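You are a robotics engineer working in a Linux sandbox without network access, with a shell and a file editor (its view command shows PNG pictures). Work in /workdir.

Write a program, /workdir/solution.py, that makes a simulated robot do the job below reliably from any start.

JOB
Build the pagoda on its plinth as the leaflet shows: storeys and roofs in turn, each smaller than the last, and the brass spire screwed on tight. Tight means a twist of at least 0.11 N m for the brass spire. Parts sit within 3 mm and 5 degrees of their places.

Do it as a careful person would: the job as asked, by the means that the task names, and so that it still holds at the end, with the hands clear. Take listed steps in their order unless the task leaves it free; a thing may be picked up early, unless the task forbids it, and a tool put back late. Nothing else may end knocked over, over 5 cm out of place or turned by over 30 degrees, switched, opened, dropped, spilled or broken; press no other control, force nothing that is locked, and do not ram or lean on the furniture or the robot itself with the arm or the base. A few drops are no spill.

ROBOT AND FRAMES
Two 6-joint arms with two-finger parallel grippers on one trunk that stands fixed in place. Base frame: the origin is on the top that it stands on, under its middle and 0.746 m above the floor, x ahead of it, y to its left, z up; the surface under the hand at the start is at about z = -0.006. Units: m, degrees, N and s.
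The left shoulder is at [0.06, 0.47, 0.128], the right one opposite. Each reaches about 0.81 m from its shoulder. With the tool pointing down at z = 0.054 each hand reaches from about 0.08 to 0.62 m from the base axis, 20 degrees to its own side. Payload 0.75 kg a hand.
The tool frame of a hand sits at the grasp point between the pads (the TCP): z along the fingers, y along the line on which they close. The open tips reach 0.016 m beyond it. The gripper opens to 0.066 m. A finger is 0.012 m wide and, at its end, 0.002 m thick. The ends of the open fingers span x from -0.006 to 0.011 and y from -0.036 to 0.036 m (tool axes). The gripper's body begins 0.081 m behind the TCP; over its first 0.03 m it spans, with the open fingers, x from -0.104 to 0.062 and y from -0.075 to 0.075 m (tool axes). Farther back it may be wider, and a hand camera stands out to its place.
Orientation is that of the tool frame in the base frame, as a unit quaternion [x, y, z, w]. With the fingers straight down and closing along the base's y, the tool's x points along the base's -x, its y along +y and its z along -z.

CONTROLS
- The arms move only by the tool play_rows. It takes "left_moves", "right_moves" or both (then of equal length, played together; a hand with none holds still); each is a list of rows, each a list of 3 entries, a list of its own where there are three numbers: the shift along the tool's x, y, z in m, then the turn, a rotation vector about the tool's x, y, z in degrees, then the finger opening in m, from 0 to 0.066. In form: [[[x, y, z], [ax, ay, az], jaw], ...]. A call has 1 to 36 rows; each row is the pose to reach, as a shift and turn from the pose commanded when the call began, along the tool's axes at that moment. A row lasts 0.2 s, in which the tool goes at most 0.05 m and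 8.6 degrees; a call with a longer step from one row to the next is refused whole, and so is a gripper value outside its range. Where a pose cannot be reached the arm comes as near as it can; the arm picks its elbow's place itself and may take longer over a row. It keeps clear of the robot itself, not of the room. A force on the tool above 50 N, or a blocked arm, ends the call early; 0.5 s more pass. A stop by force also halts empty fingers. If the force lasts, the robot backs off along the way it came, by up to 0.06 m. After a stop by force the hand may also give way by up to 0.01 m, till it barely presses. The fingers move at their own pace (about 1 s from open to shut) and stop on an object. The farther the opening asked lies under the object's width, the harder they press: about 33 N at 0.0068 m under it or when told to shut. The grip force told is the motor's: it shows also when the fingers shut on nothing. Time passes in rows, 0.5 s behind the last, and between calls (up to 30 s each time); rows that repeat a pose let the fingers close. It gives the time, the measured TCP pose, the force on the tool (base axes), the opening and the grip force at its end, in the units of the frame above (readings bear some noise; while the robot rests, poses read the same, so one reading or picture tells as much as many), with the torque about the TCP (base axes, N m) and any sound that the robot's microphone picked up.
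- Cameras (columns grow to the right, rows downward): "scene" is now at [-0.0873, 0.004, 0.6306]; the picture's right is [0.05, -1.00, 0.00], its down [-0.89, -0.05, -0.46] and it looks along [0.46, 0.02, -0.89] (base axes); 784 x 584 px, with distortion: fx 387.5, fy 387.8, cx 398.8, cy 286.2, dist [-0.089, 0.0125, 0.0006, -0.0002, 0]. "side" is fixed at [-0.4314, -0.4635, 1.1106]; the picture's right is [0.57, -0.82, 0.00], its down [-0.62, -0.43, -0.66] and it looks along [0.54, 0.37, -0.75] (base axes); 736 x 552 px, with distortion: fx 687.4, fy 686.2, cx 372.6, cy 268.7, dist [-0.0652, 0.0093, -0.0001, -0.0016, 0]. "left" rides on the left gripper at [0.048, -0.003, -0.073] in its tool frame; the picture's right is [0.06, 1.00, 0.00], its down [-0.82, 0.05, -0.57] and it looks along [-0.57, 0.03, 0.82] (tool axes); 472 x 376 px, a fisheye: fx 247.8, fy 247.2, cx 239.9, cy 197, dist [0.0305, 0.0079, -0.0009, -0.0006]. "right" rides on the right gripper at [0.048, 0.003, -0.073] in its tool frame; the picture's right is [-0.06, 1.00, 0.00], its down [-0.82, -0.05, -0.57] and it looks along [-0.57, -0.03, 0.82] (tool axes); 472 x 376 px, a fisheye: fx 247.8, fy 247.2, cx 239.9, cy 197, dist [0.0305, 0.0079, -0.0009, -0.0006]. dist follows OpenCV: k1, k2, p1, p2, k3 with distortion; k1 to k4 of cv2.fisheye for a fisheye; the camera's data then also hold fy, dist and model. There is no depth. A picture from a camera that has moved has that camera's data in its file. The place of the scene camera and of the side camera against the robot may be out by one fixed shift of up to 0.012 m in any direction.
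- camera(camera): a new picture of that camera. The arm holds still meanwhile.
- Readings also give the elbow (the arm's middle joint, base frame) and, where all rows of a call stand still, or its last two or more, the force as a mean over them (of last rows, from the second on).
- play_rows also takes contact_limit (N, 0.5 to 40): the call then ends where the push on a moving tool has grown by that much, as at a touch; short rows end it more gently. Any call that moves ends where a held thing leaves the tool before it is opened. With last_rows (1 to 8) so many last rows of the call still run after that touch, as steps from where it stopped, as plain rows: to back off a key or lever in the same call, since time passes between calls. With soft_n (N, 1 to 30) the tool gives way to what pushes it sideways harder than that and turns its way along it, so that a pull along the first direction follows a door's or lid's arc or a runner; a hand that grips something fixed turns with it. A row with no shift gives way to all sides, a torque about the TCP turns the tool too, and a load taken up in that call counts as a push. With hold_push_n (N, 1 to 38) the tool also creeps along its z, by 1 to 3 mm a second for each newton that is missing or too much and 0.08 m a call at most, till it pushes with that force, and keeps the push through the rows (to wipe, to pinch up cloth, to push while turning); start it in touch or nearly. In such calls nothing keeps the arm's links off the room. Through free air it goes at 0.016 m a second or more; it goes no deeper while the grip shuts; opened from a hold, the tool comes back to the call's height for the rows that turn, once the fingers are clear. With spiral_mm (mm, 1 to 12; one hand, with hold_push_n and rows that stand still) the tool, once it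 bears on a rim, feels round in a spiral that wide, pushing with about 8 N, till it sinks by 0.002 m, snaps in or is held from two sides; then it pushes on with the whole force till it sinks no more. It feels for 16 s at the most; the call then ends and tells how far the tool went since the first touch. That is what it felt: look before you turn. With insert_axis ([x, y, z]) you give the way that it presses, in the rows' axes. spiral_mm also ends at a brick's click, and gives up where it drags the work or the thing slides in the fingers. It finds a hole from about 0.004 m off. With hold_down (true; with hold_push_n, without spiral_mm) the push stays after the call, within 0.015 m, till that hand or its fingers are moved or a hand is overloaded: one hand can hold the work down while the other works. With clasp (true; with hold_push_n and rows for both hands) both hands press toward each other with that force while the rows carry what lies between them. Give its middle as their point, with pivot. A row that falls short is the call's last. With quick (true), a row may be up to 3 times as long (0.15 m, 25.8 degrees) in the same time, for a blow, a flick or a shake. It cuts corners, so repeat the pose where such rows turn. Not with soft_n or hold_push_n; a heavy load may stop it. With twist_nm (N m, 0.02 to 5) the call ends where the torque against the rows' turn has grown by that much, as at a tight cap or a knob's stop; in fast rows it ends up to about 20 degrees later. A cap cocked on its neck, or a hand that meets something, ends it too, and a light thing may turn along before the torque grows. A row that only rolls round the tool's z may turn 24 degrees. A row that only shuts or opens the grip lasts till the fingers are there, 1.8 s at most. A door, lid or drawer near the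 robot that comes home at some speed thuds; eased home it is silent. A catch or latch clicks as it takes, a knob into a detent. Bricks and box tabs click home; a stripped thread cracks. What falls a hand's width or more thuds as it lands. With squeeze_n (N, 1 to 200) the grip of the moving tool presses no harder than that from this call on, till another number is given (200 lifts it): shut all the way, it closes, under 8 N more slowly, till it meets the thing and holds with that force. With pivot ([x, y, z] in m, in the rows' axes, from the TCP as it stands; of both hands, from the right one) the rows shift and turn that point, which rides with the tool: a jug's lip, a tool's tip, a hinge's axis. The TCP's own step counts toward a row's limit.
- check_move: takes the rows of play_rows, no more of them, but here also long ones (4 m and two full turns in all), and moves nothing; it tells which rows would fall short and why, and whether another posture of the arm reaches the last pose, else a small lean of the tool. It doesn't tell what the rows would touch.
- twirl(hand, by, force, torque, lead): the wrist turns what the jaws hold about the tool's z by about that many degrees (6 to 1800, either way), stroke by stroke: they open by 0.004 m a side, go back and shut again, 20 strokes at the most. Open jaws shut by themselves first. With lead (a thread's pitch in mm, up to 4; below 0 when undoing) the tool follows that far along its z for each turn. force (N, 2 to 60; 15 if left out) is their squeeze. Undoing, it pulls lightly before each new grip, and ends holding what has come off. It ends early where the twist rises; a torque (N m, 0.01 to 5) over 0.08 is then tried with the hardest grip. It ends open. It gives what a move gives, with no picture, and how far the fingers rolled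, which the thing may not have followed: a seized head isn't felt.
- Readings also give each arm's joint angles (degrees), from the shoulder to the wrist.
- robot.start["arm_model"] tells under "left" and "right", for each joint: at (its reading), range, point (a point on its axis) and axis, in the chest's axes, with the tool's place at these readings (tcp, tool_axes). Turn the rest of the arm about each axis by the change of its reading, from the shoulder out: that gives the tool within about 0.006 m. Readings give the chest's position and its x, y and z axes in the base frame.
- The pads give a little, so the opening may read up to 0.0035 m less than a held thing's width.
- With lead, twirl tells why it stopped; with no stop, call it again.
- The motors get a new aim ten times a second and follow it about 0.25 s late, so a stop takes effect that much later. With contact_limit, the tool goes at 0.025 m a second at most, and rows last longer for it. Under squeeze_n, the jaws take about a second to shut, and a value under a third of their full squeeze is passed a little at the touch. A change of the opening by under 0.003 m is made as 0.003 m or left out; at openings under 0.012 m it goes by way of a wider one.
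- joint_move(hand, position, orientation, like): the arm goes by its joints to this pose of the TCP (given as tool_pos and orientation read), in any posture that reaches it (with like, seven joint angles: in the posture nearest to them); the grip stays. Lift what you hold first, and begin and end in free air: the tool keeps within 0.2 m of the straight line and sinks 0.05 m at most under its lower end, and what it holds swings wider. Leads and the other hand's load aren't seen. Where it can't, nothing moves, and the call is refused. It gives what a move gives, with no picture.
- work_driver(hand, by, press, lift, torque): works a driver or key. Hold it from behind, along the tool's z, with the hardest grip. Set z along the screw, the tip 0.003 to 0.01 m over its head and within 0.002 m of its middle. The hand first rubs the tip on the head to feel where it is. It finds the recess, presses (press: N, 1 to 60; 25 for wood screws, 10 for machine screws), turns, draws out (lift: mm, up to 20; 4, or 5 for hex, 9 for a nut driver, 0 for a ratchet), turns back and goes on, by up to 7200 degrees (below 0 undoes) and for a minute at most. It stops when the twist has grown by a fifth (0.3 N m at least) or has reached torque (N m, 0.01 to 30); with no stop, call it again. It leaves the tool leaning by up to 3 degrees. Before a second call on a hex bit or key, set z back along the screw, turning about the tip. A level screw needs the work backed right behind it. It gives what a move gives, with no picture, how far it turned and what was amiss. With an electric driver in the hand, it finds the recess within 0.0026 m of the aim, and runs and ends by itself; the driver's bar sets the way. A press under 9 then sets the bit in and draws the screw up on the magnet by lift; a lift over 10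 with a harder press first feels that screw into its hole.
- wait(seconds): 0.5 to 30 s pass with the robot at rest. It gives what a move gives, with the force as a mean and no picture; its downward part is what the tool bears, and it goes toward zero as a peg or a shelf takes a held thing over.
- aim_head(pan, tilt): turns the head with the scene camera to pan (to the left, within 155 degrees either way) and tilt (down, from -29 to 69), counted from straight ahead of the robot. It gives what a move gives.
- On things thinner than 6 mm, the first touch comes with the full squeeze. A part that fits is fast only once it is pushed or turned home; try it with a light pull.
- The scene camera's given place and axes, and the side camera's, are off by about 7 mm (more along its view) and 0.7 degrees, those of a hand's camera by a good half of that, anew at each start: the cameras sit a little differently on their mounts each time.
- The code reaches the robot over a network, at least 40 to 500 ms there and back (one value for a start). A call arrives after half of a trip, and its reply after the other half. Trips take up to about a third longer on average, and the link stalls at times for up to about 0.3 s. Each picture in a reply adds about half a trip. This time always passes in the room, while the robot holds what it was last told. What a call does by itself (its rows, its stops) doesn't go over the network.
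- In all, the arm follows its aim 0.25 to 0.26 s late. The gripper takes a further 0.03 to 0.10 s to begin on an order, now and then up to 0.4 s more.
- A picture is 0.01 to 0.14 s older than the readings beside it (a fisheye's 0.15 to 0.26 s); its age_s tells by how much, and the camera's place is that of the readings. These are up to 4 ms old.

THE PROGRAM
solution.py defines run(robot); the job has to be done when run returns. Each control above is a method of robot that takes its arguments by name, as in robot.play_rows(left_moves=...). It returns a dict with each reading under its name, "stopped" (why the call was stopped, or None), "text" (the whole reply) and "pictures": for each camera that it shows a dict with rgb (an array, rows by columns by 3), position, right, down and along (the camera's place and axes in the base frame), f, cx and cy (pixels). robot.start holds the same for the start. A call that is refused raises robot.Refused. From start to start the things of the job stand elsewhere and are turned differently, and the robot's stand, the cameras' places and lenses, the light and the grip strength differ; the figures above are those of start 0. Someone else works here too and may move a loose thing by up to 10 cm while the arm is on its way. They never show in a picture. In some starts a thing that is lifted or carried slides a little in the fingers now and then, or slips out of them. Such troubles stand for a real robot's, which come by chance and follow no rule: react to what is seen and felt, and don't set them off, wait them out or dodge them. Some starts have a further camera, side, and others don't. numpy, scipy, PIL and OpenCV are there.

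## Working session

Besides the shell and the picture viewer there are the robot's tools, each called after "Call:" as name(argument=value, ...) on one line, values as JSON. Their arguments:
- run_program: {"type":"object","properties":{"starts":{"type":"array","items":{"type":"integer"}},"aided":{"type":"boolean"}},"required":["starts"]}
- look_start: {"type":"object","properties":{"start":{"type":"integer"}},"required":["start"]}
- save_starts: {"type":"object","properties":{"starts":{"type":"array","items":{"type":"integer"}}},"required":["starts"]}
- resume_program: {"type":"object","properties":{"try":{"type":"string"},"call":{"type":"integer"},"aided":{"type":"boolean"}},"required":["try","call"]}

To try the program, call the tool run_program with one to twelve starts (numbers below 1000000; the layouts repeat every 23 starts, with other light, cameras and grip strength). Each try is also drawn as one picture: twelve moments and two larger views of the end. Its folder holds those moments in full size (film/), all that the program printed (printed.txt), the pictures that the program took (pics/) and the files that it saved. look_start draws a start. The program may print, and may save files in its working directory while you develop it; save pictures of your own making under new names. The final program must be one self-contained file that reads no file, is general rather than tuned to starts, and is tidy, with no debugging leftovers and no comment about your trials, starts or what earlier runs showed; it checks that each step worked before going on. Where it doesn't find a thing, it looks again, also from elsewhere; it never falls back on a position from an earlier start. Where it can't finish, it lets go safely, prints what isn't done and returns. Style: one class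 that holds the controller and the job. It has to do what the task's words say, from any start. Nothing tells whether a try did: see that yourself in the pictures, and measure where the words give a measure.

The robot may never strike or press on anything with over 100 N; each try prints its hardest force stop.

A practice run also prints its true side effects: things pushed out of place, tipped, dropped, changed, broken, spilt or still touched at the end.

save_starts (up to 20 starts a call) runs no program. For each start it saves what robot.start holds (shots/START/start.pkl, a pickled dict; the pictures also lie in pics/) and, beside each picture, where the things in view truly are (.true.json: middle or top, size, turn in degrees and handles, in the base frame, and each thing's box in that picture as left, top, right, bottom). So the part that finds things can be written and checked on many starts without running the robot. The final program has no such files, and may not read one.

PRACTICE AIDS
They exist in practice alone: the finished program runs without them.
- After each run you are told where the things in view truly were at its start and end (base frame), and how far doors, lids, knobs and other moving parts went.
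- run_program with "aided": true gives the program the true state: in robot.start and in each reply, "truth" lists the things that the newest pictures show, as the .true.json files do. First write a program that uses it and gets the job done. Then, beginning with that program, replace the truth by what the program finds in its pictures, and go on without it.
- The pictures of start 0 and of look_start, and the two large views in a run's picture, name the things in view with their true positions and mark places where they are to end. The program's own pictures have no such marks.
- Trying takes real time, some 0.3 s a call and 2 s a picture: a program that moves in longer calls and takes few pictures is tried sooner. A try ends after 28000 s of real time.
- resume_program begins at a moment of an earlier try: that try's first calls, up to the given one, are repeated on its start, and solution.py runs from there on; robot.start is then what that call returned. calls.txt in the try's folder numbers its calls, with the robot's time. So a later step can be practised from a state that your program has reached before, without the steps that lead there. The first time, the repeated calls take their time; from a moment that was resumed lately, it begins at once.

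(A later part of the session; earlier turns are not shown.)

```bash
cd /workdir && cat src/c2* src/c3*
```

```text
    # The spire

    def stance(self, hand, rise):
        """Heading, tilt and swing either way with which the tool can turn the spire, and go up by rise."""
        axis, options = pose(self.level(SPIRE)[:3, 3]), []
        out = axis[:3, 3] - SHOULDERS[hand]
        yaw = np.degrees(np.arctan2(out[1], out[0]))
        for pitch in range(0, 31, 5):
            for swing in range(20, 151, 10):
                yaws = yaw + np.linspace(-swing, swing, 7)
                tools = [lifted(axis, z) @ spire_grip(a, pitch) for a, z in [*product(yaws, (0, 0.012)), (yaw, rise)]]
                room = self.room(hand, tools, range(SPIRE + 1), other=NOTHING).min()
                ease = min(slack(hand, tools, self.trim[hand]).min() / 2, room / 0.015)
                options.append((200 * min(ease, 1) + swing - 1.8 * pitch, yaw, pitch, swing))
                if ease < 1:
                    break
        return max(options)[1:]

    def nearer_hand(self):
        return min(SHOULDERS, key=lambda hand: np.linalg.norm(self.places[0][:3, 3] - SHOULDERS[hand]))

    def crown(self):
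        """Take the spire to its stud, or a step nearer to it: it has to stand before it can be held from above."""
        self.survey([SPIRE])
        hand = self.nearer_hand()
        yaw, pitch, _ = self.stance(hand, 0.035)
        if self.fetch(SPIRE, {(hand, pitch): 1}):
            self.travel(hand, pose(self.level(SPIRE)[:3, 3] - 0.028 * DOWN) @ spire_grip(yaw, pitch))
            self.mount_spire(hand)

    def spire_offset(self, hand):
        """The held spire's pose in the axes of its seat, as this hand's own camera sees the two."""
        view = self.check_hold(hand)
        seen = inv(self.mount[hand]) @ self.held[hand].pose
        return inv(self.see_seat(view, [(PARTS[SPIRE].shape, seen)], spread(0.0015, 0.0015, 0.5, 0.6))) @ seen

    def caught(self, hand, height):
        """Whether the spire at this height is on the thread; in doubt a light pull tells, as the roof comes along."""
        if 0.0067 < height < 0.0085:
            start = self.tool(hand)[2, 3]
            for _ in range(6):
                if self.tool(hand)[2, 3] < start + 0.003:
                    self.shift(hand, -0.002 * DOWN)
            if self.spire_offset(hand)[2, 3] < min(height + 0.0015, 0.0085):
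                self.lower(hand, 0.012, 0.0025, 8)
                return True
        return height <= 0.0067

    def mount_spire(self, hand):
        """Set the held spire on its stud, and let go once the thread has caught it."""
        load = self.held[hand]
        self.find_seat(hand, self.check_hold(hand), [(PARTS[SPIRE].shape, inv(self.mount[hand]) @ load.pose)])
        for attempt in range(28):
            offset = self.spire_offset(hand)
            aside, height, lean = np.linalg.norm(offset[:2, 3]), offset[2, 3], np.cross(offset[:3, 2], (0, 0, 1))
            over = 0.0105 < height < 0.016 and aside < min(0.0005 + 0.0001 * attempt, 0.001)
            if attempt and over and np.linalg.norm(lean) < 0.04:
                self.lower(hand, height, 0.0025, 8)
            elif height > 0.0085 or aside > 0.002 or np.linalg.norm(lean) > 0.08:
                hover = twist(np.r_[0, 0, 0.013, lean]) @ pose(axes=offset[:3, :3])
                self.nudge(hand, inv(offset) @ hover, 0.0007)
            elif self.caught(hand, height):
                self.held[hand] = None
                self.stack.append(self.next_seat())
                self.ease_off(hand, 0)
                self.unclasp(hand)
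                return
        raise RuntimeError('the spire does not go onto its stud')

    def unclasp(self, hand):
        """Let go of the spire, which can cling to a pad: open a little, roll off it, and only then open wide."""
        self.fingers(hand, PARTS[SPIRE].width + 0.009)
        aim = forward(hand, self.aim[hand])
        axis = pose(carry(aim, (0, 0, 0.0105)))
        self.play(hand, [solve(hand, axis @ turn('z', 20) @ inv(axis) @ aim), self.aim[hand]])
        self.fingers(hand, OPEN)

    # Screwing

    def see_top(self, hand, span=0.006):
        """Note where the top roof is in this hand's picture; tells how high the spire stands over it."""
        view, tower, spire = self.look(hand), self.tower(), PARTS[SPIRE].shape
        others = [(shape, inv(view.pose) @ self.seat @ T) for shape, T in tower[:-1] + [(spire, pose((0, 0, 0.003)))]]
        found = search(view, tower[-1:], [self.seat @ turn('z', a) for a in range(-42, 43, 6)],
                       lattice(span, 0.002, (-span / 2, 0, span / 2)), spread(0.003, 0.003, 1, 4), others)
        if found.score < 0.35:
            self.survey([])
            raise RuntimeError('the top roof is not as expected')
        self.seat = view.pose @ found.pose
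        rises = lattice(0, 1, np.arange(-0.004, 0.0041, 0.001))
        below = [(shape, found.pose @ T) for shape, T in tower[-3:]]
        stands = search(view, alone(SPIRE), [lifted(self.seat, 0.004)], rises, spread(0.0002, 0.002, 0.7, 0.1), below)
        if stands.score < 0.25:
            self.fallen[SPIRE], self.stack, self.screwed = self.seat, self.stack[:SPIRE], False
            raise RuntimeError('the spire is not on its stud')
        self.seat = upright(self.seat)
        return (inv(found.pose) @ stands.pose)[2, 3]

    def reach_top(self, hand, yaw, pitch):
        """Bring the open fingers to both sides of the spire."""
        if apart(self.tool(hand), self.level(SPIRE))[0] > 0.05:
            self.seat = self.level(SPIRE)
            self.travel(hand, pose(self.seat[:3, 3] - 0.012 * DOWN) @ spire_grip(yaw, pitch))
        self.see_top(hand, 0.014)
        now = heading(self.tool(hand) @ inv(spire_grip(yaw, 0)))
        self.clasp = SimpleNamespace(axis=pose(self.seat[:3, 3] - 0.006 * DOWN), yaw=yaw + now, pitch=pitch,
                                     slip=np.zeros(6), lead=np.zeros(6))

    def clasp_top(self, hand, height, width):
        """Shut the fingers on the tower's axis, this high over the spire's seat."""
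        clasp = self.clasp
        clasp.axis = pose(self.seat[:3, 3] - height * DOWN)
        goal = clasp.axis @ spire_grip(clasp.yaw, clasp.pitch)
        clasp.slip, q = self.approach(hand, goal, (0, 0, 0.0105), 0.001), self.joints(hand, goal)
        clasp.lead = self.aim[hand] - q + droop(hand, q) - clasp.slip
        self.fingers(hand, 0)
        if not -0.005 < self.gap[hand] - width < 0.001:
            raise RuntimeError('the fingers missed the top of the tower')

    def swivel(self, hand, yaw, push, step=7.5, **options):
        """Turn the tool about the tower's axis to this heading, step degrees a row, bearing down with push."""
        clasp, path = self.clasp, []
        yaws = np.r_[np.linspace(clasp.yaw, yaw, int(abs(yaw - clasp.yaw) / step) + 2), yaw]
        tools = np.array([clasp.axis @ spire_grip(a, clasp.pitch) for a in yaws])
        angles = self.joints(hand, tools)
        for q, change in zip(angles, np.diff(angles, axis=0, prepend=angles[:1])):
            clasp.slip = np.clip(clasp.slip + 3 * change, -STICTION, STICTION)
            path.append(q + clasp.lead + clasp.slip - droop(hand, q) + bearing(hand, q, push))
        if self.follow(hand, list(line(hand, self.aim[hand], path[0])) + path[1:], **options):
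            clasp.yaw = np.interp(self.read[hand][5], angles[:, 5], yaws)
        else:
            miss = (tools[-1] - self.tool(hand))[:3, 3] * (1, 1, 0)
            clasp.yaw, clasp.lead = yaw, clasp.lead + self.joints(hand, pose(0.5 * miss) @ tools[-1]) - angles[-1]

    def stroke(self, hand, end, free):
        """Turn the gripped spire on toward the heading end; tells whether it has come tight.

        Unless it still runs free, the hand bears down hard, so that the tower does not turn along."""
        strained = 0
        while True:
            torque = -np.array(self.reply[hand + '_moment']) @ forward(hand, self.read[hand])[:3, 2]
            strained += torque > SNUG
            self.torque = max(self.torque, float(torque))
            if torque > TIGHT or strained > 7 or self.clasp.yaw - end < 0.5:
                return torque > TIGHT
            angle, step = (3, 1.6) if torque > SNUG else (130, 7.5) if free and not strained else (14, 3)
            more = float(max(TIGHT - torque, 0.14))
            self.swivel(hand, max(end, self.clasp.yaw - angle), 6 if free else 22, step, twist_nm=more)

    def screw(self):
        """Screw the spire down stroke by stroke, until it is tight or takes the whole tower along."""
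        hand = self.nearer_hand()
        yaw, pitch, swing = self.stance(hand, 0.012)
        self.reach_top(hand, yaw, pitch)
        start, firm, self.torque = self.seat, False, 0.0
        for _ in range(int(10 * 180 / swing)):
            self.swivel(hand, yaw if firm else yaw + swing, -3, 18, quick=True)
            height = np.clip(self.see_top(hand), 0, 0.007)
            twisted = heading(inv(self.places[0]) @ self.seat)
            play = np.clip(twisted / 8, -PLAY, PLAY)
            self.note_twists(heading(self.places[0]) + twisted - play * np.arange(8, -1, -2))
            if firm or heading(inv(start) @ self.seat) < -36:
                self.screwed = height < 0.002
                break
            self.clasp_top(hand, height, PARTS[SPIRE].width)
            firm = self.stroke(hand, yaw - swing, height > 0.0007 + LEAD * swing / 180)
            self.swivel(hand, self.clasp.yaw, 0)
            self.unclasp(hand)
        if not self.screwed:
            raise RuntimeError('the spire does not screw down')

    def note_twists(self, headings):
        """Note the headings of the plinth and the roofs, with each storey halfway between; tells all parts' twists."""
        twists = np.interp(range(SPIRE + 1), range(0, SPIRE, 2), (headings - headings[0] + 180) % 360 - 180)
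        self.places[0] = pose(self.places[0][:3, 3]) @ turn('z', headings[0])
        self.stack = [pose(T[:3, 3]) @ turn('z', a) for T, a in zip(self.stack, twists)]
        return twists

    def inspect(self):
        """Measure with the head how each roof sits over the plinth; tells the largest used share of a tolerance.

        The top's place counts from the first time, when the twist of screwing has centred all the pegs."""
        self.park()
        self.turn_head(0, 62)
        view = self.look('scene')
        self.follow_tower(view)
        seen, scores = [self.level(k) for k in range(SPIRE + 1)], {}
        for k in [8, 6, 4, 2, 0] * 2:
            found = self.see_level(view, k, seen)
            seen[k], scores[k] = view.pose @ found.pose, found.score
        if min(scores.values()) < 0.25:
            self.recount(view)
            raise RuntimeError(f'the {PARTS[min(scores, key=scores.get)].name} is not as expected')
        twists = self.note_twists(np.array([heading(T) for T in seen[:SPIRE:2]]))
        self.tops.append((seen[SPIRE - 1] - seen[0])[:3, 3] * (1, 1, 0))
        hidden = PLAY + np.abs(twists[1:SPIRE:2]) - np.abs(np.diff(twists[::2])) / 2
        return max(np.abs(twists).max() / 5, hidden.max() / 5, np.linalg.norm(self.tops[-1] - self.tops[0]) / 0.002)

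    def straighten(self):
        """Undo the twist that screwing leaves in the pegs' play, by turning the top roof to and fro ever less.

        A plinth that has turned along is taken back first."""
        hand, twisted = self.nearer_hand(), heading(self.stack[SPIRE])
        axis, astray = pose(self.level(SPIRE)[:3, 3]), heading(inv(self.places[0]) @ self.home)

        def swings(back):
            return back + PLAY * np.r_[[8, -8] * bool(back), 0.9 * np.array([7, -6, 5, -4, 3, -2, 1, 0])]

        def ease(yaw, pitch, back):
            tools = [lifted(axis, z) @ spire_grip(yaw + a, pitch)
                     for a in (twisted, *swings(back)[:2]) for z in (-0.012, 0.02)]
            room = self.room(hand, tools, range(SPIRE + 1)).min()
            return min(slack(hand, tools).min() / 8, room / 0.02, 1) - 0.01 * pitch + 0.02 * back

        backs = [0, astray / 2, astray] if astray > 12 else [0]
        options = product(heading(self.places[0]) + QUARTERS, range(0, 41, 5), backs)
        yaw, pitch, back = max(options, key=lambda option: ease(*option))
        self.reach_top(hand, yaw + twisted, pitch)
        yaw += heading(inv(self.level(SPIRE)) @ self.seat)
        self.swivel(hand, yaw + twisted, 0)
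        self.clasp_top(hand, -0.0115, PARTS[SPIRE - 1].width)
        self.clasp.axis = pose(self.tops[0] - self.tops[-1]) @ self.clasp.axis
        for swing in swings(back):
            self.swivel(hand, yaw + swing, 1, 3)
        self.fingers(hand, OPEN)
        self.note_twists(np.full(5, heading(self.places[0]) + back))
        self.shift(hand, -0.025 * DOWN)

    # The whole job

    def recover(self):
        """Leave both hands empty and open."""
        for hand, load in self.held.items():
            if self.holds(hand):
                self.set_aside(hand)
            elif load:
                self.fallen[load.k], self.held[hand] = self.tool(hand), None
            if self.jaw[hand] < OPEN:
                self.fingers(hand, OPEN)

    def set_aside(self, hand):
        """Put the held part down on the handiest free spot."""
        load = self.held[hand]
        if apart(self.tool(hand) @ load.pose, self.level(load.k))[0] < 0.025:
            self.shift(hand, -0.02 * DOWN)
        self.survey([])
        for face in PARTS[load.k].faces:
            spot = None if setting(load, face) is None else self.best_spot(load, face, self.tool(hand)[:3, 3])
            if spot is not None:
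                return self.put_down(hand, spot)
        raise RuntimeError(f'no spot on the table suits the {PARTS[load.k].name}')

    def advance(self):
        """Do the next step of the job; tells whether all is done."""
        self.recover()
        if self.head is None:
            self.calibrate()
        elif len(self.stack) < SPIRE:
            self.add(len(self.stack))
        elif len(self.stack) == SPIRE:
            self.crown()
        elif not self.screwed:
            self.screw()
        elif self.inspect() < min(0.8 + 0.03 * len(self.tops), 1):
            return True
        else:
            self.straighten()
        return False

    def attempt(self, step):
        """The result of a step, or None if it went wrong."""
        try:
            return bool(step())
        except (RuntimeError, ValueError, LookupError, self.robot.Refused) as trouble:
            print(f'Trouble: {trouble}')
            self.troubles += 1
            return None

    def build(self):
        for _ in range(60):
            done = self.attempt(self.advance)
            if done or self.troubles > 15:
                break
        self.attempt(self.recover)
        self.attempt(self.park)
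        missing = [f'the {part.name} is not set' for part in PARTS[len(self.stack):]]
        if not self.screwed or self.torque < ENOUGH:
            missing.append('the spire is not tight')
        if self.screwed and not done:
            missing.append('the tower may be twisted')
        if missing:
            print('Not done: ' + ', '.join(missing) + '.')
        else:
            print(f'The pagoda is built; the twist on the spire read {self.torque:.2f} N m.')


def run(robot):
    Builder(robot).build()
```

```bash
cd /workdir && cat src/dev.py src/x0.py; cat mock.py; cat rows.py; cat t55.py t56.py; ls runs | tail -40
```

```text
import time, traceback, os
from PIL import Image
DEV=SimpleNamespace(calls=0,views=[],truth={},n=0,b=None,log=[])
class Counting:
    def __init__(s,r): s.r=r;s.start=r.start;s.Refused=r.Refused
    def __getattr__(s,name):
        def call(**kw):
            r=getattr(s.r,name)(**kw);DEV.calls+=1
            for t in r.get('truth') or (): DEV.truth[t['name']]=t
            if 'time' in r: DEV.t=r['time']
            if name!='camera':
                DEV.log.append((DEV.calls,name,kw,{k:v for k,v in r.items() if k not in('pictures','truth')}))
                if r['stopped'] or 'sound' in r: say('   !',name,(r['stopped'] or '')[:70],r.get('sound'))
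            return r
        return call
def flush():
    for v in DEV.views:
        sc=2 if v.fisheye else 1.5
        im=cv2.resize((255*(v.rgb/255.)**.7).astype(np.uint8),None,fx=sc,fy=sc,interpolation=cv2.INTER_CUBIC)
        e=cv2.resize(v.hidden.astype(np.uint8),im.shape[1::-1]);im[(e>0)&(cv2.erode(e,np.ones((3,3)))==0)]=(0,0,255)
        for i,(o,s) in enumerate(v.marks):
            for u,w in o: cv2.circle(im,(int(round((u+.5)*sc-.5)),int(round((w+.5)*sc-.5))),1,[(0,255,0),(0,255,255),(255,0,255)][i%3],-1)
        cv2.putText(im,v.tag+' '+' '.join('%.2f'%s for o,s in v.marks[:5]),(5,20),0,.7,(255,255,0),2)
        Image.fromarray(im).save('v%s.jpg'%v.tag,quality=85)
    DEV.views=[]
DEV.depth=0
def marking(fn):
    def g(view,*a,**k):
        DEV.depth+=1
        try: f=fn(view,*a,**k)
        finally: DEV.depth-=1
        if DEV.depth==0 and hasattr(view,'marks'):
            for x in (f.values() if isinstance(f,dict) else [f]):
                if x.rim is not None: view.marks.append((project(view,carry(x.pose,x.rim.points)),x.score))
        return f
    return g
fit,search,find_parts=marking(fit),marking(search),marking(find_parts)
def wrap(name,after=None,before=None):
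    fn=getattr(Builder,name,None)
    if fn is None: return
    def g(s,*a,**k):
        if before: before(s,*a,**k)
        r=fn(s,*a,**k)
        if after: after(s,r,*a,**k)
        return r
    setattr(Builder,name,g)
def a_look(s,v,cam):
    flush();v.marks=[];v.tag='%03d%s'%(DEV.calls,cam[0]);DEV.views.append(v)
    DEV.log.append((DEV.calls,'look',cam,snapshot(s),dict(DEV.truth)))
def snapshot(s):
    import copy
    return copy.deepcopy({k:v for k,v in vars(s).items() if k not in('robot','floor','reply')})
import builtins
def say(*a):
    with open('log.txt','a') as f: builtins.print(DEV.calls,*a,file=f)
def print(*a,**k): say(*a);builtins.print(DEV.calls,' '.join(map(str,a))[:110],flush=True)
def tru(k): return truepose(DEV.truth[NAMES[k]]) if NAMES[k] in DEV.truth else None
def rel(k):
    if tru(k) is None or tru(k-1) is None: return ''
    return 'true %s tilt %s'%(show(quartered(inv(tru(k-1)@pose((0,0,PARTS[k-1].rise)))@tru(k),I4))[[0,1,2,5]].round(1),DEV.truth[NAMES[k]]['tilt']) if k<9 else 'true %s yaw %s tilt %s roof %s %s plinth %s'%(((np.array(DEV.truth[NAMES[9]]['centre'])-tru(8)[:3,3]-(0,0,.0555))*1e3).round(),DEV.truth[NAMES[9]]['yaw'],DEV.truth[NAMES[9]]['tilt'],DEV.truth[NAMES[8]]['yaw'],DEV.truth[NAMES[8]]['tilt'],DEV.truth[NAMES[0]]['yaw'])
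def scores(): return ' '.join('%.2f'%m[1] for m in DEV.views[-1].marks) if DEV.views else ''
wrap('look',a_look)
wrap('survey',lambda s,r,n:say('survey',sorted(s.places),(s.places[0][:3,3]*1e3).round(),DEV.truth.get(NAMES[0],{}).get('centre'),DEV.truth.get(NAMES[0],{}).get('yaw')))
wrap('locate',lambda s,r,h,k,first,*a:say(' locate',h,k,'moved %.1f'%(r*1e3),scores(),'trim',np.degrees(s.trim[h]).round(1) if first else ''))
wrap('check_hold',lambda s,r,h:VERBOSE and say(' hold',scores(),show(turn('y',180)@quartered(s.held[h].pose,turn('y',180))).round(1),'gap',s.gap[h]))
wrap('sight',lambda s,r,h,v,g,guess,*a,**k:say(' tower',h,'%.2f'%r.score,show(inv(guess)@v.pose@r.pose).round(1),np.degrees(s.trim[h]).round(1)) if g[0][0] is PARTS[0].shape else 0)
wrap('offset',lambda s,r,h,*a,**k:say(' offset',scores(),show(quartered(r,I4)).round(1),rel(s.held[h].k),s.reply[h+'_wrist_force']))
wrap('pick',before=lambda s,g:say('pick',g.hand,g.k,g.yaw,g.pitch,'%.2f'%g.ease,np.degrees(solve(g.hand,s.places[g.k]@g.hold)).round(),'at',s.places[g.k][:3,3],s.places[g.k][2,:3],'t',DEV.t))
wrap('find_fallen',lambda s,r,v,k,*a:say('fallen',k,r,' '.join('%.2f'%m[1] for m in v.marks[-5:])))
wrap('caught',lambda s,r,*a:say('caught',r))
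wrap('put_down',before=lambda s,h,spot,*a,**k:say('put',h,spot[:3,3]))
wrap('spire_offset',lambda s,r,h,*a,**k:say(' spire',scores(),(r[:3,3]*1e3).round(1),np.degrees(r[:2,2]).round(1),rel(9),s.reply[h+'_wrist_force'],s.reply[h+'_moment']))
wrap('stance',lambda s,r,*a:say('stance',a,r))
def yaws(): return [round((DEV.truth[NAMES[k]]['yaw']-DEV.truth[NAMES[0]]['yaw']+45)%90-45) for k in range(1,9) if NAMES[k] in DEV.truth]
wrap('see_top',lambda s,r,h,*a:say(' top',scores(),'h %.1f'%(r*1e3),(s.seat[:3,3]*1e3).round(1),'%.1f'%heading(s.seat),rel(9),'t',DEV.t))
wrap('swivel',lambda s,r,h,yaw,push,*a,**k:say('  swivel %.1f'%s.clasp.yaw,push,((carry(s.tool(h),(0,0,.0105))-carry(s.clasp.axis@spire_grip(0,s.clasp.pitch),(0,0,.0105)))*1e3).round(1),'M %.2f'%(-np.array(s.reply[h+'_moment'])@s.tool(h)[:3,2]),s.reply[h+'_wrist_force'],s.gap[h]) if VERBOSE or abs(s.reply[h+'_moment'][2])>.13 else 0)
wrap('inspect',lambda s,r:say('inspect %.2f'%r,(s.tops[-1]-s.tops[0])[:2]*1e3,(tru(8)-tru(0))[:2,3]*1e3 if tru(8) is not None else '',scores(),np.array([heading(T) for T in s.stack[1:9]]).round(1),yaws(),rel(9)))
wrap('lower',lambda s,r,h,*a,**k:say(' lower',r,s.reply[h+'_wrist_force']))
wrap('place',lambda s,r,*a:say(' placed',rel(len(s.stack)-1)))
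wrap('approach',lambda s,r,h,goal,point=(0,0,.016),*a,**k:say('  approach',((carry(s.tool(h),point)-carry(goal,point))*1e3).round(1)) if VERBOSE else 0)
def checkpoint(s,*a,**k):
    pickle.dump(({k:v for k,v in vars(s).items() if k!='robot'},DEV.calls),open('state%d.pkl'%DEV.calls,'wb'))
for n in ('add','crown','mount_spire','screw','straighten','inspect'): wrap(n,before=checkpoint)
def run(robot):
    for t in robot.start.get('truth') or (): DEV.truth[t['name']]=t
    DEV.t=0
    b=Builder(Counting(robot))
    try:
        if RESUME:
            st,DEV.calls=pickle.load(open(RESUME,'rb'));vars(b).update(st);Builder.calibrate=lambda s:None
        MAIN(b)
    except SystemExit: checkpoint(b)
    except Exception: traceback.print_exc(file=__import__('sys').stdout)
    finally:
        flush();pickle.dump(DEV.log,open('log.pkl','wb'));say('end',DEV.t)
VERBOSE=False;RESUME=None;MAIN=lambda b:b.build()

import pickle
np.set_printoptions(suppress=True,linewidth=200,precision=2)
NAMES=['pagoda plinth']+[n+' pagoda '+k for n in ('largest','second largest','second smallest','smallest') for k in ('storey','roof')]+['brass spire']
def truepose(t):
    if 'spire' in t['name']: return pose(t['centre'])@turn('z',t['yaw'])@turn('y',t['tilt'])@pose((0,0,-.0275))
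    return pose([*t['centre'][:2],t['foot_top_z'][0]])@turn('z',t['yaw'])
def toolof(r,h): return pose(r[h+'_tool_pos'],Rotation.from_quat(r[h+'_orientation']).as_matrix())
def show(T):
    x=untwist(T); return np.r_[x[:3]*1e3,np.degrees(x[3:])]
I4=np.eye(4)
from lib import *
import traceback
class Mock(Builder):
    def __init__(s,n,rng=None,mode=''):
        d=startof(n);th=truth(n);Builder.__init__(s,SimpleNamespace(start=d,Refused=KeyError));s.out='';s.head=(0,62);s.rng=rng;s.mode=mode;s.done=set()
        s.table=th[NAMES[1]]['foot_top_z'][0]
        if NAMES[9] not in th: th[NAMES[9]]=dict(name='spire',centre=[.608,-.154,0],yaw=117,tilt=102)
        s.places={k:settled(k,truepose(th[NAMES[k]])) for k in range(10)}
        v=make_view(d['pictures']['scene']);s.leaflet=find_leaflet(v,s.table);v.known=cover(v,FIXED+[s.leaflet]*bool(s.leaflet))
        m=cover(v,[box(b.pose,*(b.half+.03)) for b in s.things()])
        for h in SHOULDERS:
            c,r=arm_balls(h,toolof(d,h));m|=cover(v,(),c,r+.02);s.mount[h]=inv(toolof(d,h))@make_view(d['pictures'][h]).pose
            s.read[h]=s.aim[h]=solve(h,PARK[h]);s.trim[h]=np.radians(rng.normal(0,[1,.5,.5,2.5,1.5,2.5])) if mode else np.zeros(6)
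        v.smooth[m]=np.median(v.smooth[200:400,250:550].reshape(-1,3),0);s.floor=top_view(v,(.25,0,s.table),.62)
    def survey(s,needed):
        s.park();k=needed[-1]
        if s.mode and k not in s.done:
            s.done.add(k);P=s.free_spots(1.1*PARTS[k].half+.01,[k]);P=P[np.linalg.norm(P-s.places[k][:3,3],axis=1)<.1]
            if len(P):
                tilt=102 if k==9 else s.rng.choice([25,90,156,180] if k%2 else [0,15,25]) if s.mode=='tumble' else 0
                R=turn('z',s.rng.uniform(0,360))@turn('y',tilt);s.places[k]=pose(P[s.rng.integers(len(P))])@lifted(R,-carry(R,PARTS[k].shape.edges[:,0])[:,2].min())
                if tilt and k<9: s.out+=' (%d)'%tilt
    def follow(s,h,path,**o):
        if not np.isfinite(path).all(): raise RuntimeError('nan')
        s.aim[h]=np.clip(path[-1],*STOPS);s.read[h]=s.aim[h]+droop(h,s.aim[h]);s.gap[h]=s.jaw[h] or PARTS[min(9,len(s.stack))].width
    def reset(s,h): s.shift(h,-.02*DOWN)
    def approach(s,h,goal,*a,**k):
        q=s.joints(h,goal);s.follow(h,[q-droop(h,q)])
    def shift(s,h,step): s.approach(h,pose(step)@s.tool(h));return np.linalg.norm(step)
    def locate(s,*a): return 0
    def check_hold(s,h): pass
    def push(s,h): return 0
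    def lower(s,h,most,*a,**k): s.shift(h,.008*DOWN)
    def pick(s,g): s.out+=' %d%s%d'%(g.k,g.hand[0],g.pitch)+('/%.1f'%g.ease if g.ease<.5 else '');Builder.pick(s,g)
    def look(s,c): return SimpleNamespace(pose=I4)
    def find_seat(s,eye,*a):
        h=OTHER[eye];k=s.held[h].k;s.approach(h,s.shunned.pop()[1]);s.release(h);del s.places[k];s.stack.append(s.stack[-1]@pose((0,0,PARTS[k-1].rise)));raise StopIteration
    def mount_spire(s,h): s.held[h]=None;s.shift(h,.022*DOWN);s.stack.append(s.stack[-1]@pose((0,0,.028)));s.fingers(h,OPEN);s.park()
if __name__=='__main__':
  mode=sys.argv[2] if len(sys.argv)>2 else ''
  for n in eval(sys.argv[1]):
    t=time.time();b=Mock(n%23,np.random.default_rng(n),mode);bad=0
    for i in range(30):
        try: b.advance()
        except StopIteration: pass
        except RuntimeError as e:
            k=len(b.stack);b.out+=' [%s %s]'%(e,b.places[k][:2,3] if k in b.places else '');bad+=1
        if len(b.stack)>9 or bad>1: break
    print(n,'OK' if len(b.stack)>9 else 'FAIL',b.out,'%.0fs'%(time.time()-t),flush=True)
from lib import *
run,a,b=sys.argv[1],int(sys.argv[2]),int(sys.argv[3])
for e in pickle.load(open(f'/workdir/runs/{run}/log.pkl','rb')):
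    if a<=e[0]<=b and e[1]!='look':
        r=e[3];h=e[2].get('hand') or ('left' if 'left_moves' in e[2] else 'right');m=e[2].get(h+'_moves',[[[0,0,0],[0,0,0],0]])
        print(e[0],e[1][:4],h[0],len(m),(np.array(m[-1][0])*1e3).round(1),np.array(m[-1][1]).round(0),m[-1][2],'->',(np.array(r[h+'_tool_pos'])*1e3).round(1),r[h+'_joint angles'],r[h+'_wrist_force'],r[h+'_moment'][2],r[h+'_finger_gap'],(r['stopped'] or '')[:30],*[(k,v) for k,v in r.items() if 'reach' in k])
import re,sys,glob
for f in sorted(sum([glob.glob(f'runs/{a}_*/log.txt') for a in sys.argv[1:]],[])):
    s=open(f).read()
    if ' inspect' not in s: continue
    s=s[:s.index(' inspect')]
    T=[[float(x) for x in m] for m in re.findall(r' top .* h ([-\d.]+) .* true \[.* ([-\d.]+)\] yaw ([-\d.]+) .* roof ([-\d.]+)',s)]
    if not T: continue
    sw=int(re.findall(r'stance .* (\d+)\)\n',s)[-1])
    tot=0
    for a,b in zip(T,T[1:]):
        d=-((b[2]-b[3])-(a[2]-a[3]));tot+=(d+20)%360-20
    print(f[5:-8],'h0',T[0][0],T[0][1],'h1',T[-1][0],T[-1][1],'turns %.2f'%(tot/360),'rel',(T[-1][2]-T[-1][3])%360,end=' | \n')
import re,sys,glob
for f in sorted(sum([glob.glob(f'runs/{a}_*/log.txt') for a in sys.argv[1:]],[])):
    s=open(f).read()
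    if ' inspect' not in s: continue
    s=s[:s.index(' inspect')]
    parts=re.split(r'\n(?=\d+  top )',s);p=parts[-2]
    h=float(re.search(r' h ([-\d.]+)',p).group(1))
    S=re.findall(r'swivel ([-\d.]+) 22 \[.* ([-\d.]+) *\] M ([-\d.]+) .* ([\d.]+)',p)
    pitch=re.findall(r'stance .* (\d+), \d+\)\n',s)[-1]
    if S: print(f[5:-8],'pitch',pitch,'h',h,'sink',S[-1][1],'clear %.1f'%(2.1+max(h,0)+float(S[-1][1])),'gap',S[-1][3],' '.join('%d:%s'%(float(S[0][0])-float(x[0]),x[2][1:]) for x in S[-9:]))
042_start228
042_start229
043_start230
043_start231
043_start232
043_start233
043_start234
043_start235
043_start236
043_start237
043_start238
043_start239
043_start240
043_start241
044_start1013
044_start242
044_start243
044_start244
044_start245
044_start246
044_start247
044_start248
044_start249
044_start250
044_start251
044_start252
045_start105101
045_start216315
045_start327530
045_start438744
045_start50012
045_start549959
045_start61237
045_start661173
045_start72451
045_start772388
045_start83666
045_start94880
046_start105101
046_start216315
```

```bash
cd /workdir && cat src/v0.py | sed -n 1,145p; cat src/k1.py
```

```text
"""Builds the pagoda on its plinth and screws the spire on.

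The parts are found by fitting models of their edges to the pictures. One hand sets each part on its peg while the
other hand's camera watches. Poses are 4 x 4 matrices, in the base frame unless said otherwise; a group is a list of
(shape, pose) that is fitted as one body.
"""
from itertools import product
from types import SimpleNamespace

import cv2
import numpy as np
from scipy.sparse.csgraph import dijkstra
from scipy.spatial import ConvexHull
from scipy.spatial.transform import Rotation

TABLE, RED, WALL, SLATE, STONE, WOOD, BRASS, GOLD, FINGER, RAIL, FRAME, PANE, DOOR, RISER = range(14)
QUARTERS = (0, 90, 180, 270)
inv = np.linalg.inv

# Poses

def pose(place=(0, 0, 0), axes=None):
    T = np.eye(4)
    T[:3, 3] = place
    if axes is not None:
        T[:3, :3] = axes
    return T

def twist(x):
    return pose(x[:3], cv2.Rodrigues(np.asarray(x[3:], float))[0])

def untwist(T):
    return np.r_[T[:3, 3], Rotation.from_matrix(T[:3, :3]).as_rotvec()]

def turn(axis, degrees):
    return twist(np.r_[0, 0, 0, np.radians(degrees) * np.eye(3)['xyz'.index(axis)]])

def carry(T, points):
    return np.asarray(points) @ T[:3, :3].T + T[:3, 3]

def carry_each(poses, points):
    return points @ np.swapaxes(poses[..., :3, :3], -1, -2) + poses[..., None, :3, 3]

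def unit(v):
    return v / (np.linalg.norm(v, axis=-1, keepdims=True) + 1e-12)

# Shapes and cameras

def lathe(sides, profile):
    """Edges and convex slices of a many-sided body; its profile lists (half width, height, material beneath) in mm."""
    r, z = np.array([(0, 0)] + [p[:2] for p in profile], float).T / 1000
    z[0] = z[1]
    stuff = [p[2] for p in profile]
    angle = 2 * np.pi * np.arange(sides) / sides
    out = np.c_[np.cos(angle), np.sin(angle), np.zeros(sides)]
    corner = (out + np.roll(out, -1, 0)) / (1 + np.cos(angle[1]))
    up = np.array([0, 0, 1.0])
    rings = [a * corner + b * up for a, b in zip(r, z)]
    normals = [unit(dz * out - dr * up) for dr, dz in zip(np.diff(r), np.diff(z))]
    edges, planes, stuffs = [], [], []
    for i, n in enumerate(normals):
        if i:
            edges.append(np.stack([np.roll(rings[i], 1, 0), rings[i], normals[i - 1], n], 1))
        if z[i + 1] > z[i]:
            edges.append(np.stack([rings[i], rings[i + 1], n, np.roll(n, -1, 0)], 1))
            planes.append(np.vstack([np.c_[n, (n * rings[i]).sum(1)], np.r_[up, z[i + 1]], np.r_[-up, -z[i]]]))
            stuffs.append([stuff[i]] * sides + [stuff[i + 1], stuff[i - 1]])
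    return SimpleNamespace(edges=np.vstack(edges), planes=np.array(planes), stuffs=np.array(stuffs),
                           round=sides > 4, panels=[])

def paint(shape, wall, panels):
    """Put mirrored panels (from, to, bottom, top, material) on all four walls of a shape."""
    shape.panels, edges = panels, [shape.edges]
    for near, far, low, high, _ in panels:
        corners = [(wall, far, low), (wall, far, high), (wall, near, high), (wall, near, low), (wall, far, low)]
        sides = np.array([(a, b, (1, 0, 0), (1, 0, 0)) for a, b in zip(corners, corners[1:] if near else corners[1:3])])
        edges += [carry(turn('z', a), sides * (1, mirror, 1)) for a in QUARTERS for mirror in (-1, 1)]
    shape.edges = np.vstack(edges)

def cast(bodies, directions):
    """Depth and material of the nearest body along each ray from the origin."""
    depth = np.full(len(directions), np.inf)
    stuff = np.full(len(directions), TABLE)
    for shape, T in bodies:
        normals = shape.planes[..., :3] @ T[:3, :3].T
        slope = (directions @ normals.reshape(-1, 3).T).reshape(len(directions), *normals.shape[:2])
        t = (shape.planes[..., 3] + normals @ T[:3, 3]) / np.where(np.abs(slope) < 1e-9, 1e-9, slope)
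        entry = np.where(slope <= -1e-9, t, -np.inf)
        near = entry.max(2)
        near[(near >= np.where(slope > -1e-9, t, np.inf).min(2)) | (near <= 0)] = np.inf
        rows = np.flatnonzero(near.min(1) < depth)
        solid = near[rows].argmin(1)
        side = entry[rows, solid].argmax(1)
        depth[rows], stuff[rows] = near[rows, solid], shape.stuffs[solid, side]
        if shape.panels:
            rows = rows[stuff[rows] == WALL]
            hit = carry(inv(T), directions[rows] * depth[rows, None])
            out, up = np.abs(hit[:, :2]).min(1), hit[:, 2]
            for near, far, low, high, material in shape.panels:
                stuff[rows[(near <= out) & (out < far) & (low < up) & (up < high)]] = material
    return depth, stuff

def project(view, X):
    """Pixels of points in the camera's frame."""
    k = view.dist
    if view.fisheye:
        r = np.hypot(X[..., 0], X[..., 1]) + 1e-12
        t = np.minimum(np.arctan2(r, X[..., 2]), 1.6)
        s = t * np.polyval([k[3], k[2], k[1], k[0], 1], t * t) / r
        x, y = X[..., 0] * s, X[..., 1] * s
    else:
        z = np.maximum(X[..., 2], 1e-3)
        a, b = X[..., 0] / z, X[..., 1] / z
        r2 = np.minimum(a * a + b * b, 3)
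        s = np.polyval([k[4], k[1], k[0], 1], r2)
        x = a * s + 2 * k[2] * a * b + k[3] * (r2 + 2 * a * a)
        y = b * s + k[2] * (r2 + 2 * b * b) + 2 * k[3] * a * b
    return np.stack([x, y], -1) * view.focal + view.centre

def rays(view, pixels):
    flat = ((np.asarray(pixels, float) - view.centre) / view.focal).reshape(-1, 1, 2)
    undistort = cv2.fisheye.undistortPoints if view.fisheye else cv2.undistortPoints
    flat = undistort(flat, np.eye(3), view.dist).reshape(-1, 2)
    return unit(np.c_[flat, np.ones(len(flat))])

def make_view(picture):
    """A picture with its camera, and masks of what the robot hides and of what is known to be no loose part."""
    axes = np.array([picture[k] for k in ('right', 'down', 'along')], float).T
    rgb = np.asarray(picture['rgb'], np.float32)
    return SimpleNamespace(
        rgb=rgb, smooth=cv2.GaussianBlur(rgb, (0, 0), 0.7), size=np.array(rgb.shape[1::-1]),
        pose=pose(picture['position'], Rotation.from_matrix(axes).as_matrix()),
        focal=np.array([picture['f'], picture.get('fy', picture['f'])]),
        centre=np.array([picture['cx'], picture['cy']]),
        dist=np.array(picture['dist'], float), fisheye=picture['model'] == 'fisheye',
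        hidden=np.zeros(rgb.shape[:2], bool), known=np.zeros(rgb.shape[:2], bool))

def sample(image, pixels):
    flat = pixels.reshape(len(pixels), -1, 2).astype(np.float32)
    values = cv2.remap(image, flat, None, cv2.INTER_LINEAR, borderMode=cv2.BORDER_REPLICATE)
    return values.reshape(pixels.shape[:-1] + image.shape[2:])

def inside(view, pixels, margin=3):
    ok = ((pixels > margin) & (pixels < view.size - 1 - margin)).all(-1)
    return ok & (np.linalg.norm(pixels - view.centre, axis=-1) < 268) if view.fisheye else ok

# Room taken up

HAND_BALLS = np.array([(0, 0, -105, 42), (2, 52, -96, 35), (2, -52, -96, 35), (-45, 0, -132, 27), (-86, 0, -119, 34),
                       (44, 0, -85, 22), (0, 0, -150, 40), (0, 0, -200, 45)]) / 1000
FINGER_BALLS = np.array([(4, 2, 11, 6), (4, 6, -3, 11), (2, 10, -24, 17), (0, 15, -55, 26)]) / 1000
UPPER_ARM = slice(22, 26)

def arm_balls(hand, tools, gap=OPEN):
    """Centres and radii of balls that cover the arm at these tool poses; the fingers come first."""
    q = solve(hand, tools)
    lean, fingers = q[..., 1] + CRANK, FINGER_BALLS + (0, gap / 2, 0, 0)
    along = np.stack([np.cos(q[..., 0]) * np.sin(lean), np.sin(q[..., 0]) * np.sin(lean), np.cos(lean)], -1)
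    elbow = SHOULDERS[hand] + UPPER * along
    local = np.vstack([fingers, fingers * (1, -1, 1, 1), HAND_BALLS])
    centres = carry_each(tools, local[:, :3])
    fore = centres[..., -1:, :] + np.linspace(0.17, 1, 6)[:, None] * (elbow[..., None, :] - centres[..., -1:, :])
    upper = SHOULDERS[hand] + np.linspace(0.2, 0.8, 4)[:, None] * (elbow[..., None, :] - SHOULDERS[hand])
    return np.concatenate([centres, fore, upper], -2), np.r_[local[:, 3], [0.042] * 6, [0.055] * 4]

def box(T, *half):
    return SimpleNamespace(pose=T, half=np.array(half, float))

# The robot's own stand: the arms' plates and bases, and the post of the head.
FIXED = [box(pose((0.005, y, 0)), 0.167, 0.103, 0.012) for y in (-0.47, 0.47)]
FIXED += [box(pose((0.06, y, 0.07)), 0.072, 0.072, 0.08) for y in (-0.47, 0.47)]
FIXED += [box(pose((-0.075, y, 0.04)), 0.065, 0.05, 0.04) for y in (-0.47, 0.47)]
FIXED += [box(pose((0, 0, 0.035)) @ turn('z', a), 0.052, 0.022, 0.04) for a in (0, 45, 90, 135)]
FIXED += [box(pose((-0.09, 0, 0.26)) @ turn('y', -27), 0.035, 0.035, 0.22)]
HEAD = box(pose((-0.13, 0, 0.62)), 0.1, 0.1, 0.16)

def clearance(boxes, centres, radii):
    """Distance of each ball from each box (last axis)."""
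    back = inv(np.array([b.pose for b in boxes]))
    local = (centres @ back[:, :3, :3].reshape(-1, 3).T).reshape(*centres.shape[:-1], len(boxes), 3) + back[:, :3, 3]
    beyond = np.abs(local) - [b.half for b in boxes]
    return np.linalg.norm(np.maximum(beyond, 0), axis=-1) + np.minimum(beyond.max(-1), 0) - radii[:, None]

def cover(view, boxes=(), centres=(), radii=()):
    """The pixels that these boxes and balls cover."""
    mask, back = np.zeros(view.hidden.shape, np.uint8), inv(view.pose)
    corners = np.stack(np.meshgrid(*[(-1, 1)] * 3), -1).reshape(-1, 3)
    for b in boxes:
        X = carry(back @ b.pose, corners * b.half)
        if X[:, 2].min() > 0.02:
            cv2.fillConvexPoly(mask, cv2.convexHull(project(view, X).astype(np.int32)), 1)
    for centre, radius in zip(centres, radii):
        X = carry(back, centre)
        if X[2] > max(radius, 0.4 * np.linalg.norm(X)):
            scale = view.focal[0] / (np.linalg.norm(X) if view.fisheye else X[2])
            cv2.circle(mask, project(view, X).astype(int).tolist(), int(radius * scale), 1, -1)
    return mask > 0

PLATE = lathe(4, [(102, 0, SLATE), (102, 8, SLATE), (0, 8, SLATE)])
PLATES = [(PLATE, pose((x, y, -0.012))) for x in (0.068, -0.056) for y in (-0.47, 0.47)]

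def part_boxes(k, T):
    part = PARTS[k]
    if part.stuff == BRASS:
        return [box(T @ pose((0, 0, 0.027)), 0.01, 0.01, 0.028)]
    slab = {STONE: 0.018, RED: 0.03, SLATE: 0.008}[part.stuff]
    core = {STONE: 0.048, RED: part.half, SLATE: 0.6 * part.half}[part.stuff]
    blocks = (part.half, slab), (core, part.rise), (0.008, part.rise + 0.01)
    return [box(T @ pose((0, 0, z / 2)), half, half, z / 2) for half, z in blocks]

def part_balls(k):
    """Centres of the small balls that stand for a carried part, in its own axes."""
    if k == SPIRE:
        return np.outer(np.linspace(0.008, 0.05, 5), (0, 0, 1))
    return np.vstack([lattice(PARTS[k].half - 0.003, (PARTS[k].half - 0.003) / 2, (0.008,)), (0, 0, 0.032)])
```

```bash
cd /workdir && ls runs/045_start105101 runs/045_start216315 runs/046_start105101 | head -60; cat runs/045_start105101/printed.txt; echo; cat runs/045_start216315/printed.txt; sed -n 525,565p runs/045_start105101/calls.txt | cut -c1-200
```

```text
runs/045_start105101:
calls.txt
film.png
printed.txt
solution.py

runs/045_start216315:
calls.txt
film.png
printed.txt
solution.py

runs/046_start105101:
calls.txt
film.png
log.pkl
log.txt
printed.txt
solution.py
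state14.pkl
state45.pkl
state94.pkl
v004l.jpg
v006l.jpg
v010r.jpg
v012r.jpg
v014s.jpg
v015s.jpg
v017r.jpg
v019r.jpg
v026r.jpg
v029l.jpg
v030r.jpg
v031l.jpg
v034l.jpg
v042l.jpg
v045l.jpg
v048s.jpg
v050l.jpg
v053l.jpg
v060l.jpg
v064r.jpg
v065l.jpg
v066r.jpg
v069r.jpg
v071r.jpg
v079r.jpg
v082r.jpg
v086s.jpg
v088l.jpg
v090l.jpg
v096s.jpg
v098l.jpg
v100l.jpg
v107l.jpg
v110r.jpg
v111l.jpg
v112r.jpg
v115r.jpg
v123r.jpg
Trouble: the fingers met the storey 2
Trouble: cannot line the storey 2 up
Trouble: the left arm stopped short: out of reach
numpy/linalg/_linalg.py:2431: RuntimeWarning: invalid value encountered in det
  r = _umath_linalg.det(a, signature=signature)
Trouble: SVD did not converge
Trouble: SVD did not converge
Trouble: SVD did not converge
Trouble: SVD did not converge
Trouble: SVD did not converge
Trouble: SVD did not converge
Trouble: SVD did not converge
Trouble: SVD did not converge
Trouble: SVD did not converge
Trouble: SVD did not converge
Trouble: SVD did not converge
Trouble: SVD did not converge
Trouble: SVD did not converge
Trouble: SVD did not converge
Trouble: SVD did not converge
Not done: the roof 3 is not set, the storey 4 is not set, the roof 4 is not set, the spire is not set, the spire is not tight.

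Trouble: the right arm stopped short: stopped in row 5 (right hand): the held thing left the tool; the commanded pose is now the measured one
Trouble: the spire needs another grip
Trouble: no hand can take the spire
Trouble: the spire needs another grip
Trouble: the fingers met the spire
Trouble: no hand can take the spire
Trouble: the spire needs another grip
Trouble: no hand can take the spire
Trouble: the spire needs another grip
Trouble: the fingers met the spire
Trouble: no hand can take the spire
Trouble: the spire needs another grip
Trouble: no hand can take the spire
Trouble: the spire needs another grip
Trouble: the fingers met the spire
Trouble: no hand can take the spire
Not done: the spire is not set, the spire is not tight.
525 834.5 s camera
526 836.3 s play_rows
527 837.9 s play_rows
528 839.5 s play_rows
529 841.1 s play_rows
530 842.7 s play_rows
531 844.3 s play_rows
532 846.1 s play_rows
533 846.2 s camera
534 848.0 s play_rows
535 849.6 s play_rows
536 849.7 s camera
537 854.3 s play_rows
538 858.4 s play_rows
539 858.5 s camera
540 863.2 s play_rows
541 863.3 s camera
542 865.3 s play_rows
543 867.1 s play_rows
544 869.1 s play_rows
545 871.1 s play_rows
546 873.1 s play_rows
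547 875.1 s play_rows
548 875.2 s camera
549 876.7 s play_rows
550 878.3 s play_rows
551 880.0 s play_rows
552 881.6 s play_rows
553 883.2 s play_rows
554 884.8 s play_rows
555 884.9 s camera
556 888.5 s play_rows
557 889.4 s joint_move
```

```bash
cd /workdir && cat mkstate.py; cat ed.py; cat lib.py; grep -n "PARTS\b\|FROM_ABOVE\|pitches" src/v*.py | head -30
```

```text
from lib import *
run,c,ref=sys.argv[1],int(sys.argv[2]),sys.argv[3]
log=pickle.load(open(f'runs/{run}/log.pkl','rb'))
st=[e for e in log if e[1]=='look' and e[0]==c][0][3]
st['floor']=pickle.load(open(f'runs/{run}/state{ref}.pkl','rb'))[0]['floor']
st['reply']=[e for e in log if e[1]!='look' and e[0]<c][-1][3]
pickle.dump((st,c),open(f'/workdir/st_{run}_{c}.pkl','wb'))
def sub(f,a,b,n=1):
    f='/workdir/src/'+f+'.py';s=open(f).read();assert a in s,(f,a);open(f,'w').write(s.replace(a,b,n))
def between(f,a,b,new):
    f='/workdir/src/'+f+'.py';s=open(f).read();i=s.index(a);j=s.index(b,i+1) if b else len(s);open(f,'w').write(s[:i]+new+s[j:])
import os
os.environ['OPENBLAS_NUM_THREADS']='1'
for _f in ['v0','v1','v2','v3','k0','k1','CLASS','x0']:
    exec(compile(''.join(open(f).read() for f in sorted(__import__('glob').glob('/workdir/src/'+('c?' if _f=='CLASS' else _f)+'.py'))),_f,'exec'))
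import glob,json,sys,time
from PIL import Image
def truth(s):
    th={}
    for f in glob.glob(f'/workdir/shots/{s}/pics/*.true.json'):
        for t in json.load(open(f))['things']: th[t['name']]=t
    return th
def startof(s): return pickle.load(open(f'/workdir/shots/{s}/start.pkl','rb'))
def loadpic(path):
    d=json.load(open(path.replace('.png','.json')));d['rgb']=np.array(Image.open(path).convert('RGB'));return d
def draw(v,os,scale=2,gam=.7):
    im=cv2.resize((255*(v.rgb/255.)**gam).astype(np.uint8),None,fx=scale,fy=scale,interpolation=cv2.INTER_CUBIC)
    for i,o in enumerate(os):
        for u,w in o: cv2.circle(im,(int(round((u+.5)*scale-.5)),int(round((w+.5)*scale-.5))),int(scale>2.5),[(0,255,0),(0,255,255),(255,0,255)][i%3],-1)
    return im
def looks(run):
    L=[e for e in pickle.load(open(f'/workdir/runs/{run}/log.pkl','rb')) if e[1]=='look']
    F=[f for f in sorted(glob.glob(f'/workdir/runs/{run}/pics/*.png'),key=lambda f:int(os.path.basename(f).split('_')[0])) if not os.path.basename(f).startswith('000')][-len(L):]
    out={}
    for e,f in zip(L,F):
        assert e[2] in f,(e[:3],f)
        out[e[0]]=SimpleNamespace(cam=e[2],state=e[3],truth=e[4],file=f)
    return out
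def revive(l):
    import copy
    b=Builder.__new__(Builder);vars(b).update(copy.deepcopy(l.state))
    b.robot=SimpleNamespace(camera=lambda camera:{'pictures':{camera:loadpic(l.file)}})
    return b,b.look(l.cam)
src/v2.py:17:    pitches = FROM_ABOVE + [*range(48, 181, 12), *range(-168, -35, 12)]
src/v2.py:19:                           tips=0.013, sure=0.45, yaws=QUARTERS, pitches=pitches, faces=(0, 90, 180))
src/v2.py:26:                           width=deck / 500, tips=0.0185, sure=0.45, yaws=QUARTERS, pitches=FROM_ABOVE, faces=(0,))
src/v2.py:33:    pitches = [*range(0, 31, 5)] + [sign * pitch for sign in (1, -1) for pitch in (68, 73, 78, 90, 102, 114, 126, 138)]
src/v2.py:36:                           sure=0.35, yaws=range(0, 360, 12), pitches=pitches, faces=(0, 102))
src/v2.py:39:FROM_ABOVE = [-20, -10, 0, 10, 20, 30, 36]
src/v2.py:40:PARTS = [make_plinth(), make_storey(1, 29), make_roof(1, 60, 27.7), make_storey(2, 25), make_roof(2, 52.5, 23.75),
src/v2.py:42:SPIRE = len(PARTS) - 1
src/v2.py:52:    return [(PARTS[k].shape, np.eye(4))]
src/v3.py:65:    return top.like[PARTS[k].stuff][np.linalg.norm(top.places - middle, axis=-1) < PARTS[k].half].mean() > 0.15
src/v3.py:91:    for stuff in sorted({PARTS[k].stuff for k in wanted}):
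src/v3.py:92:        kin = [k for k, part in enumerate(PARTS) if part.stuff == stuff]
src/v3.py:104:            least = found[k].score if k in found else PARTS[k].sure
```

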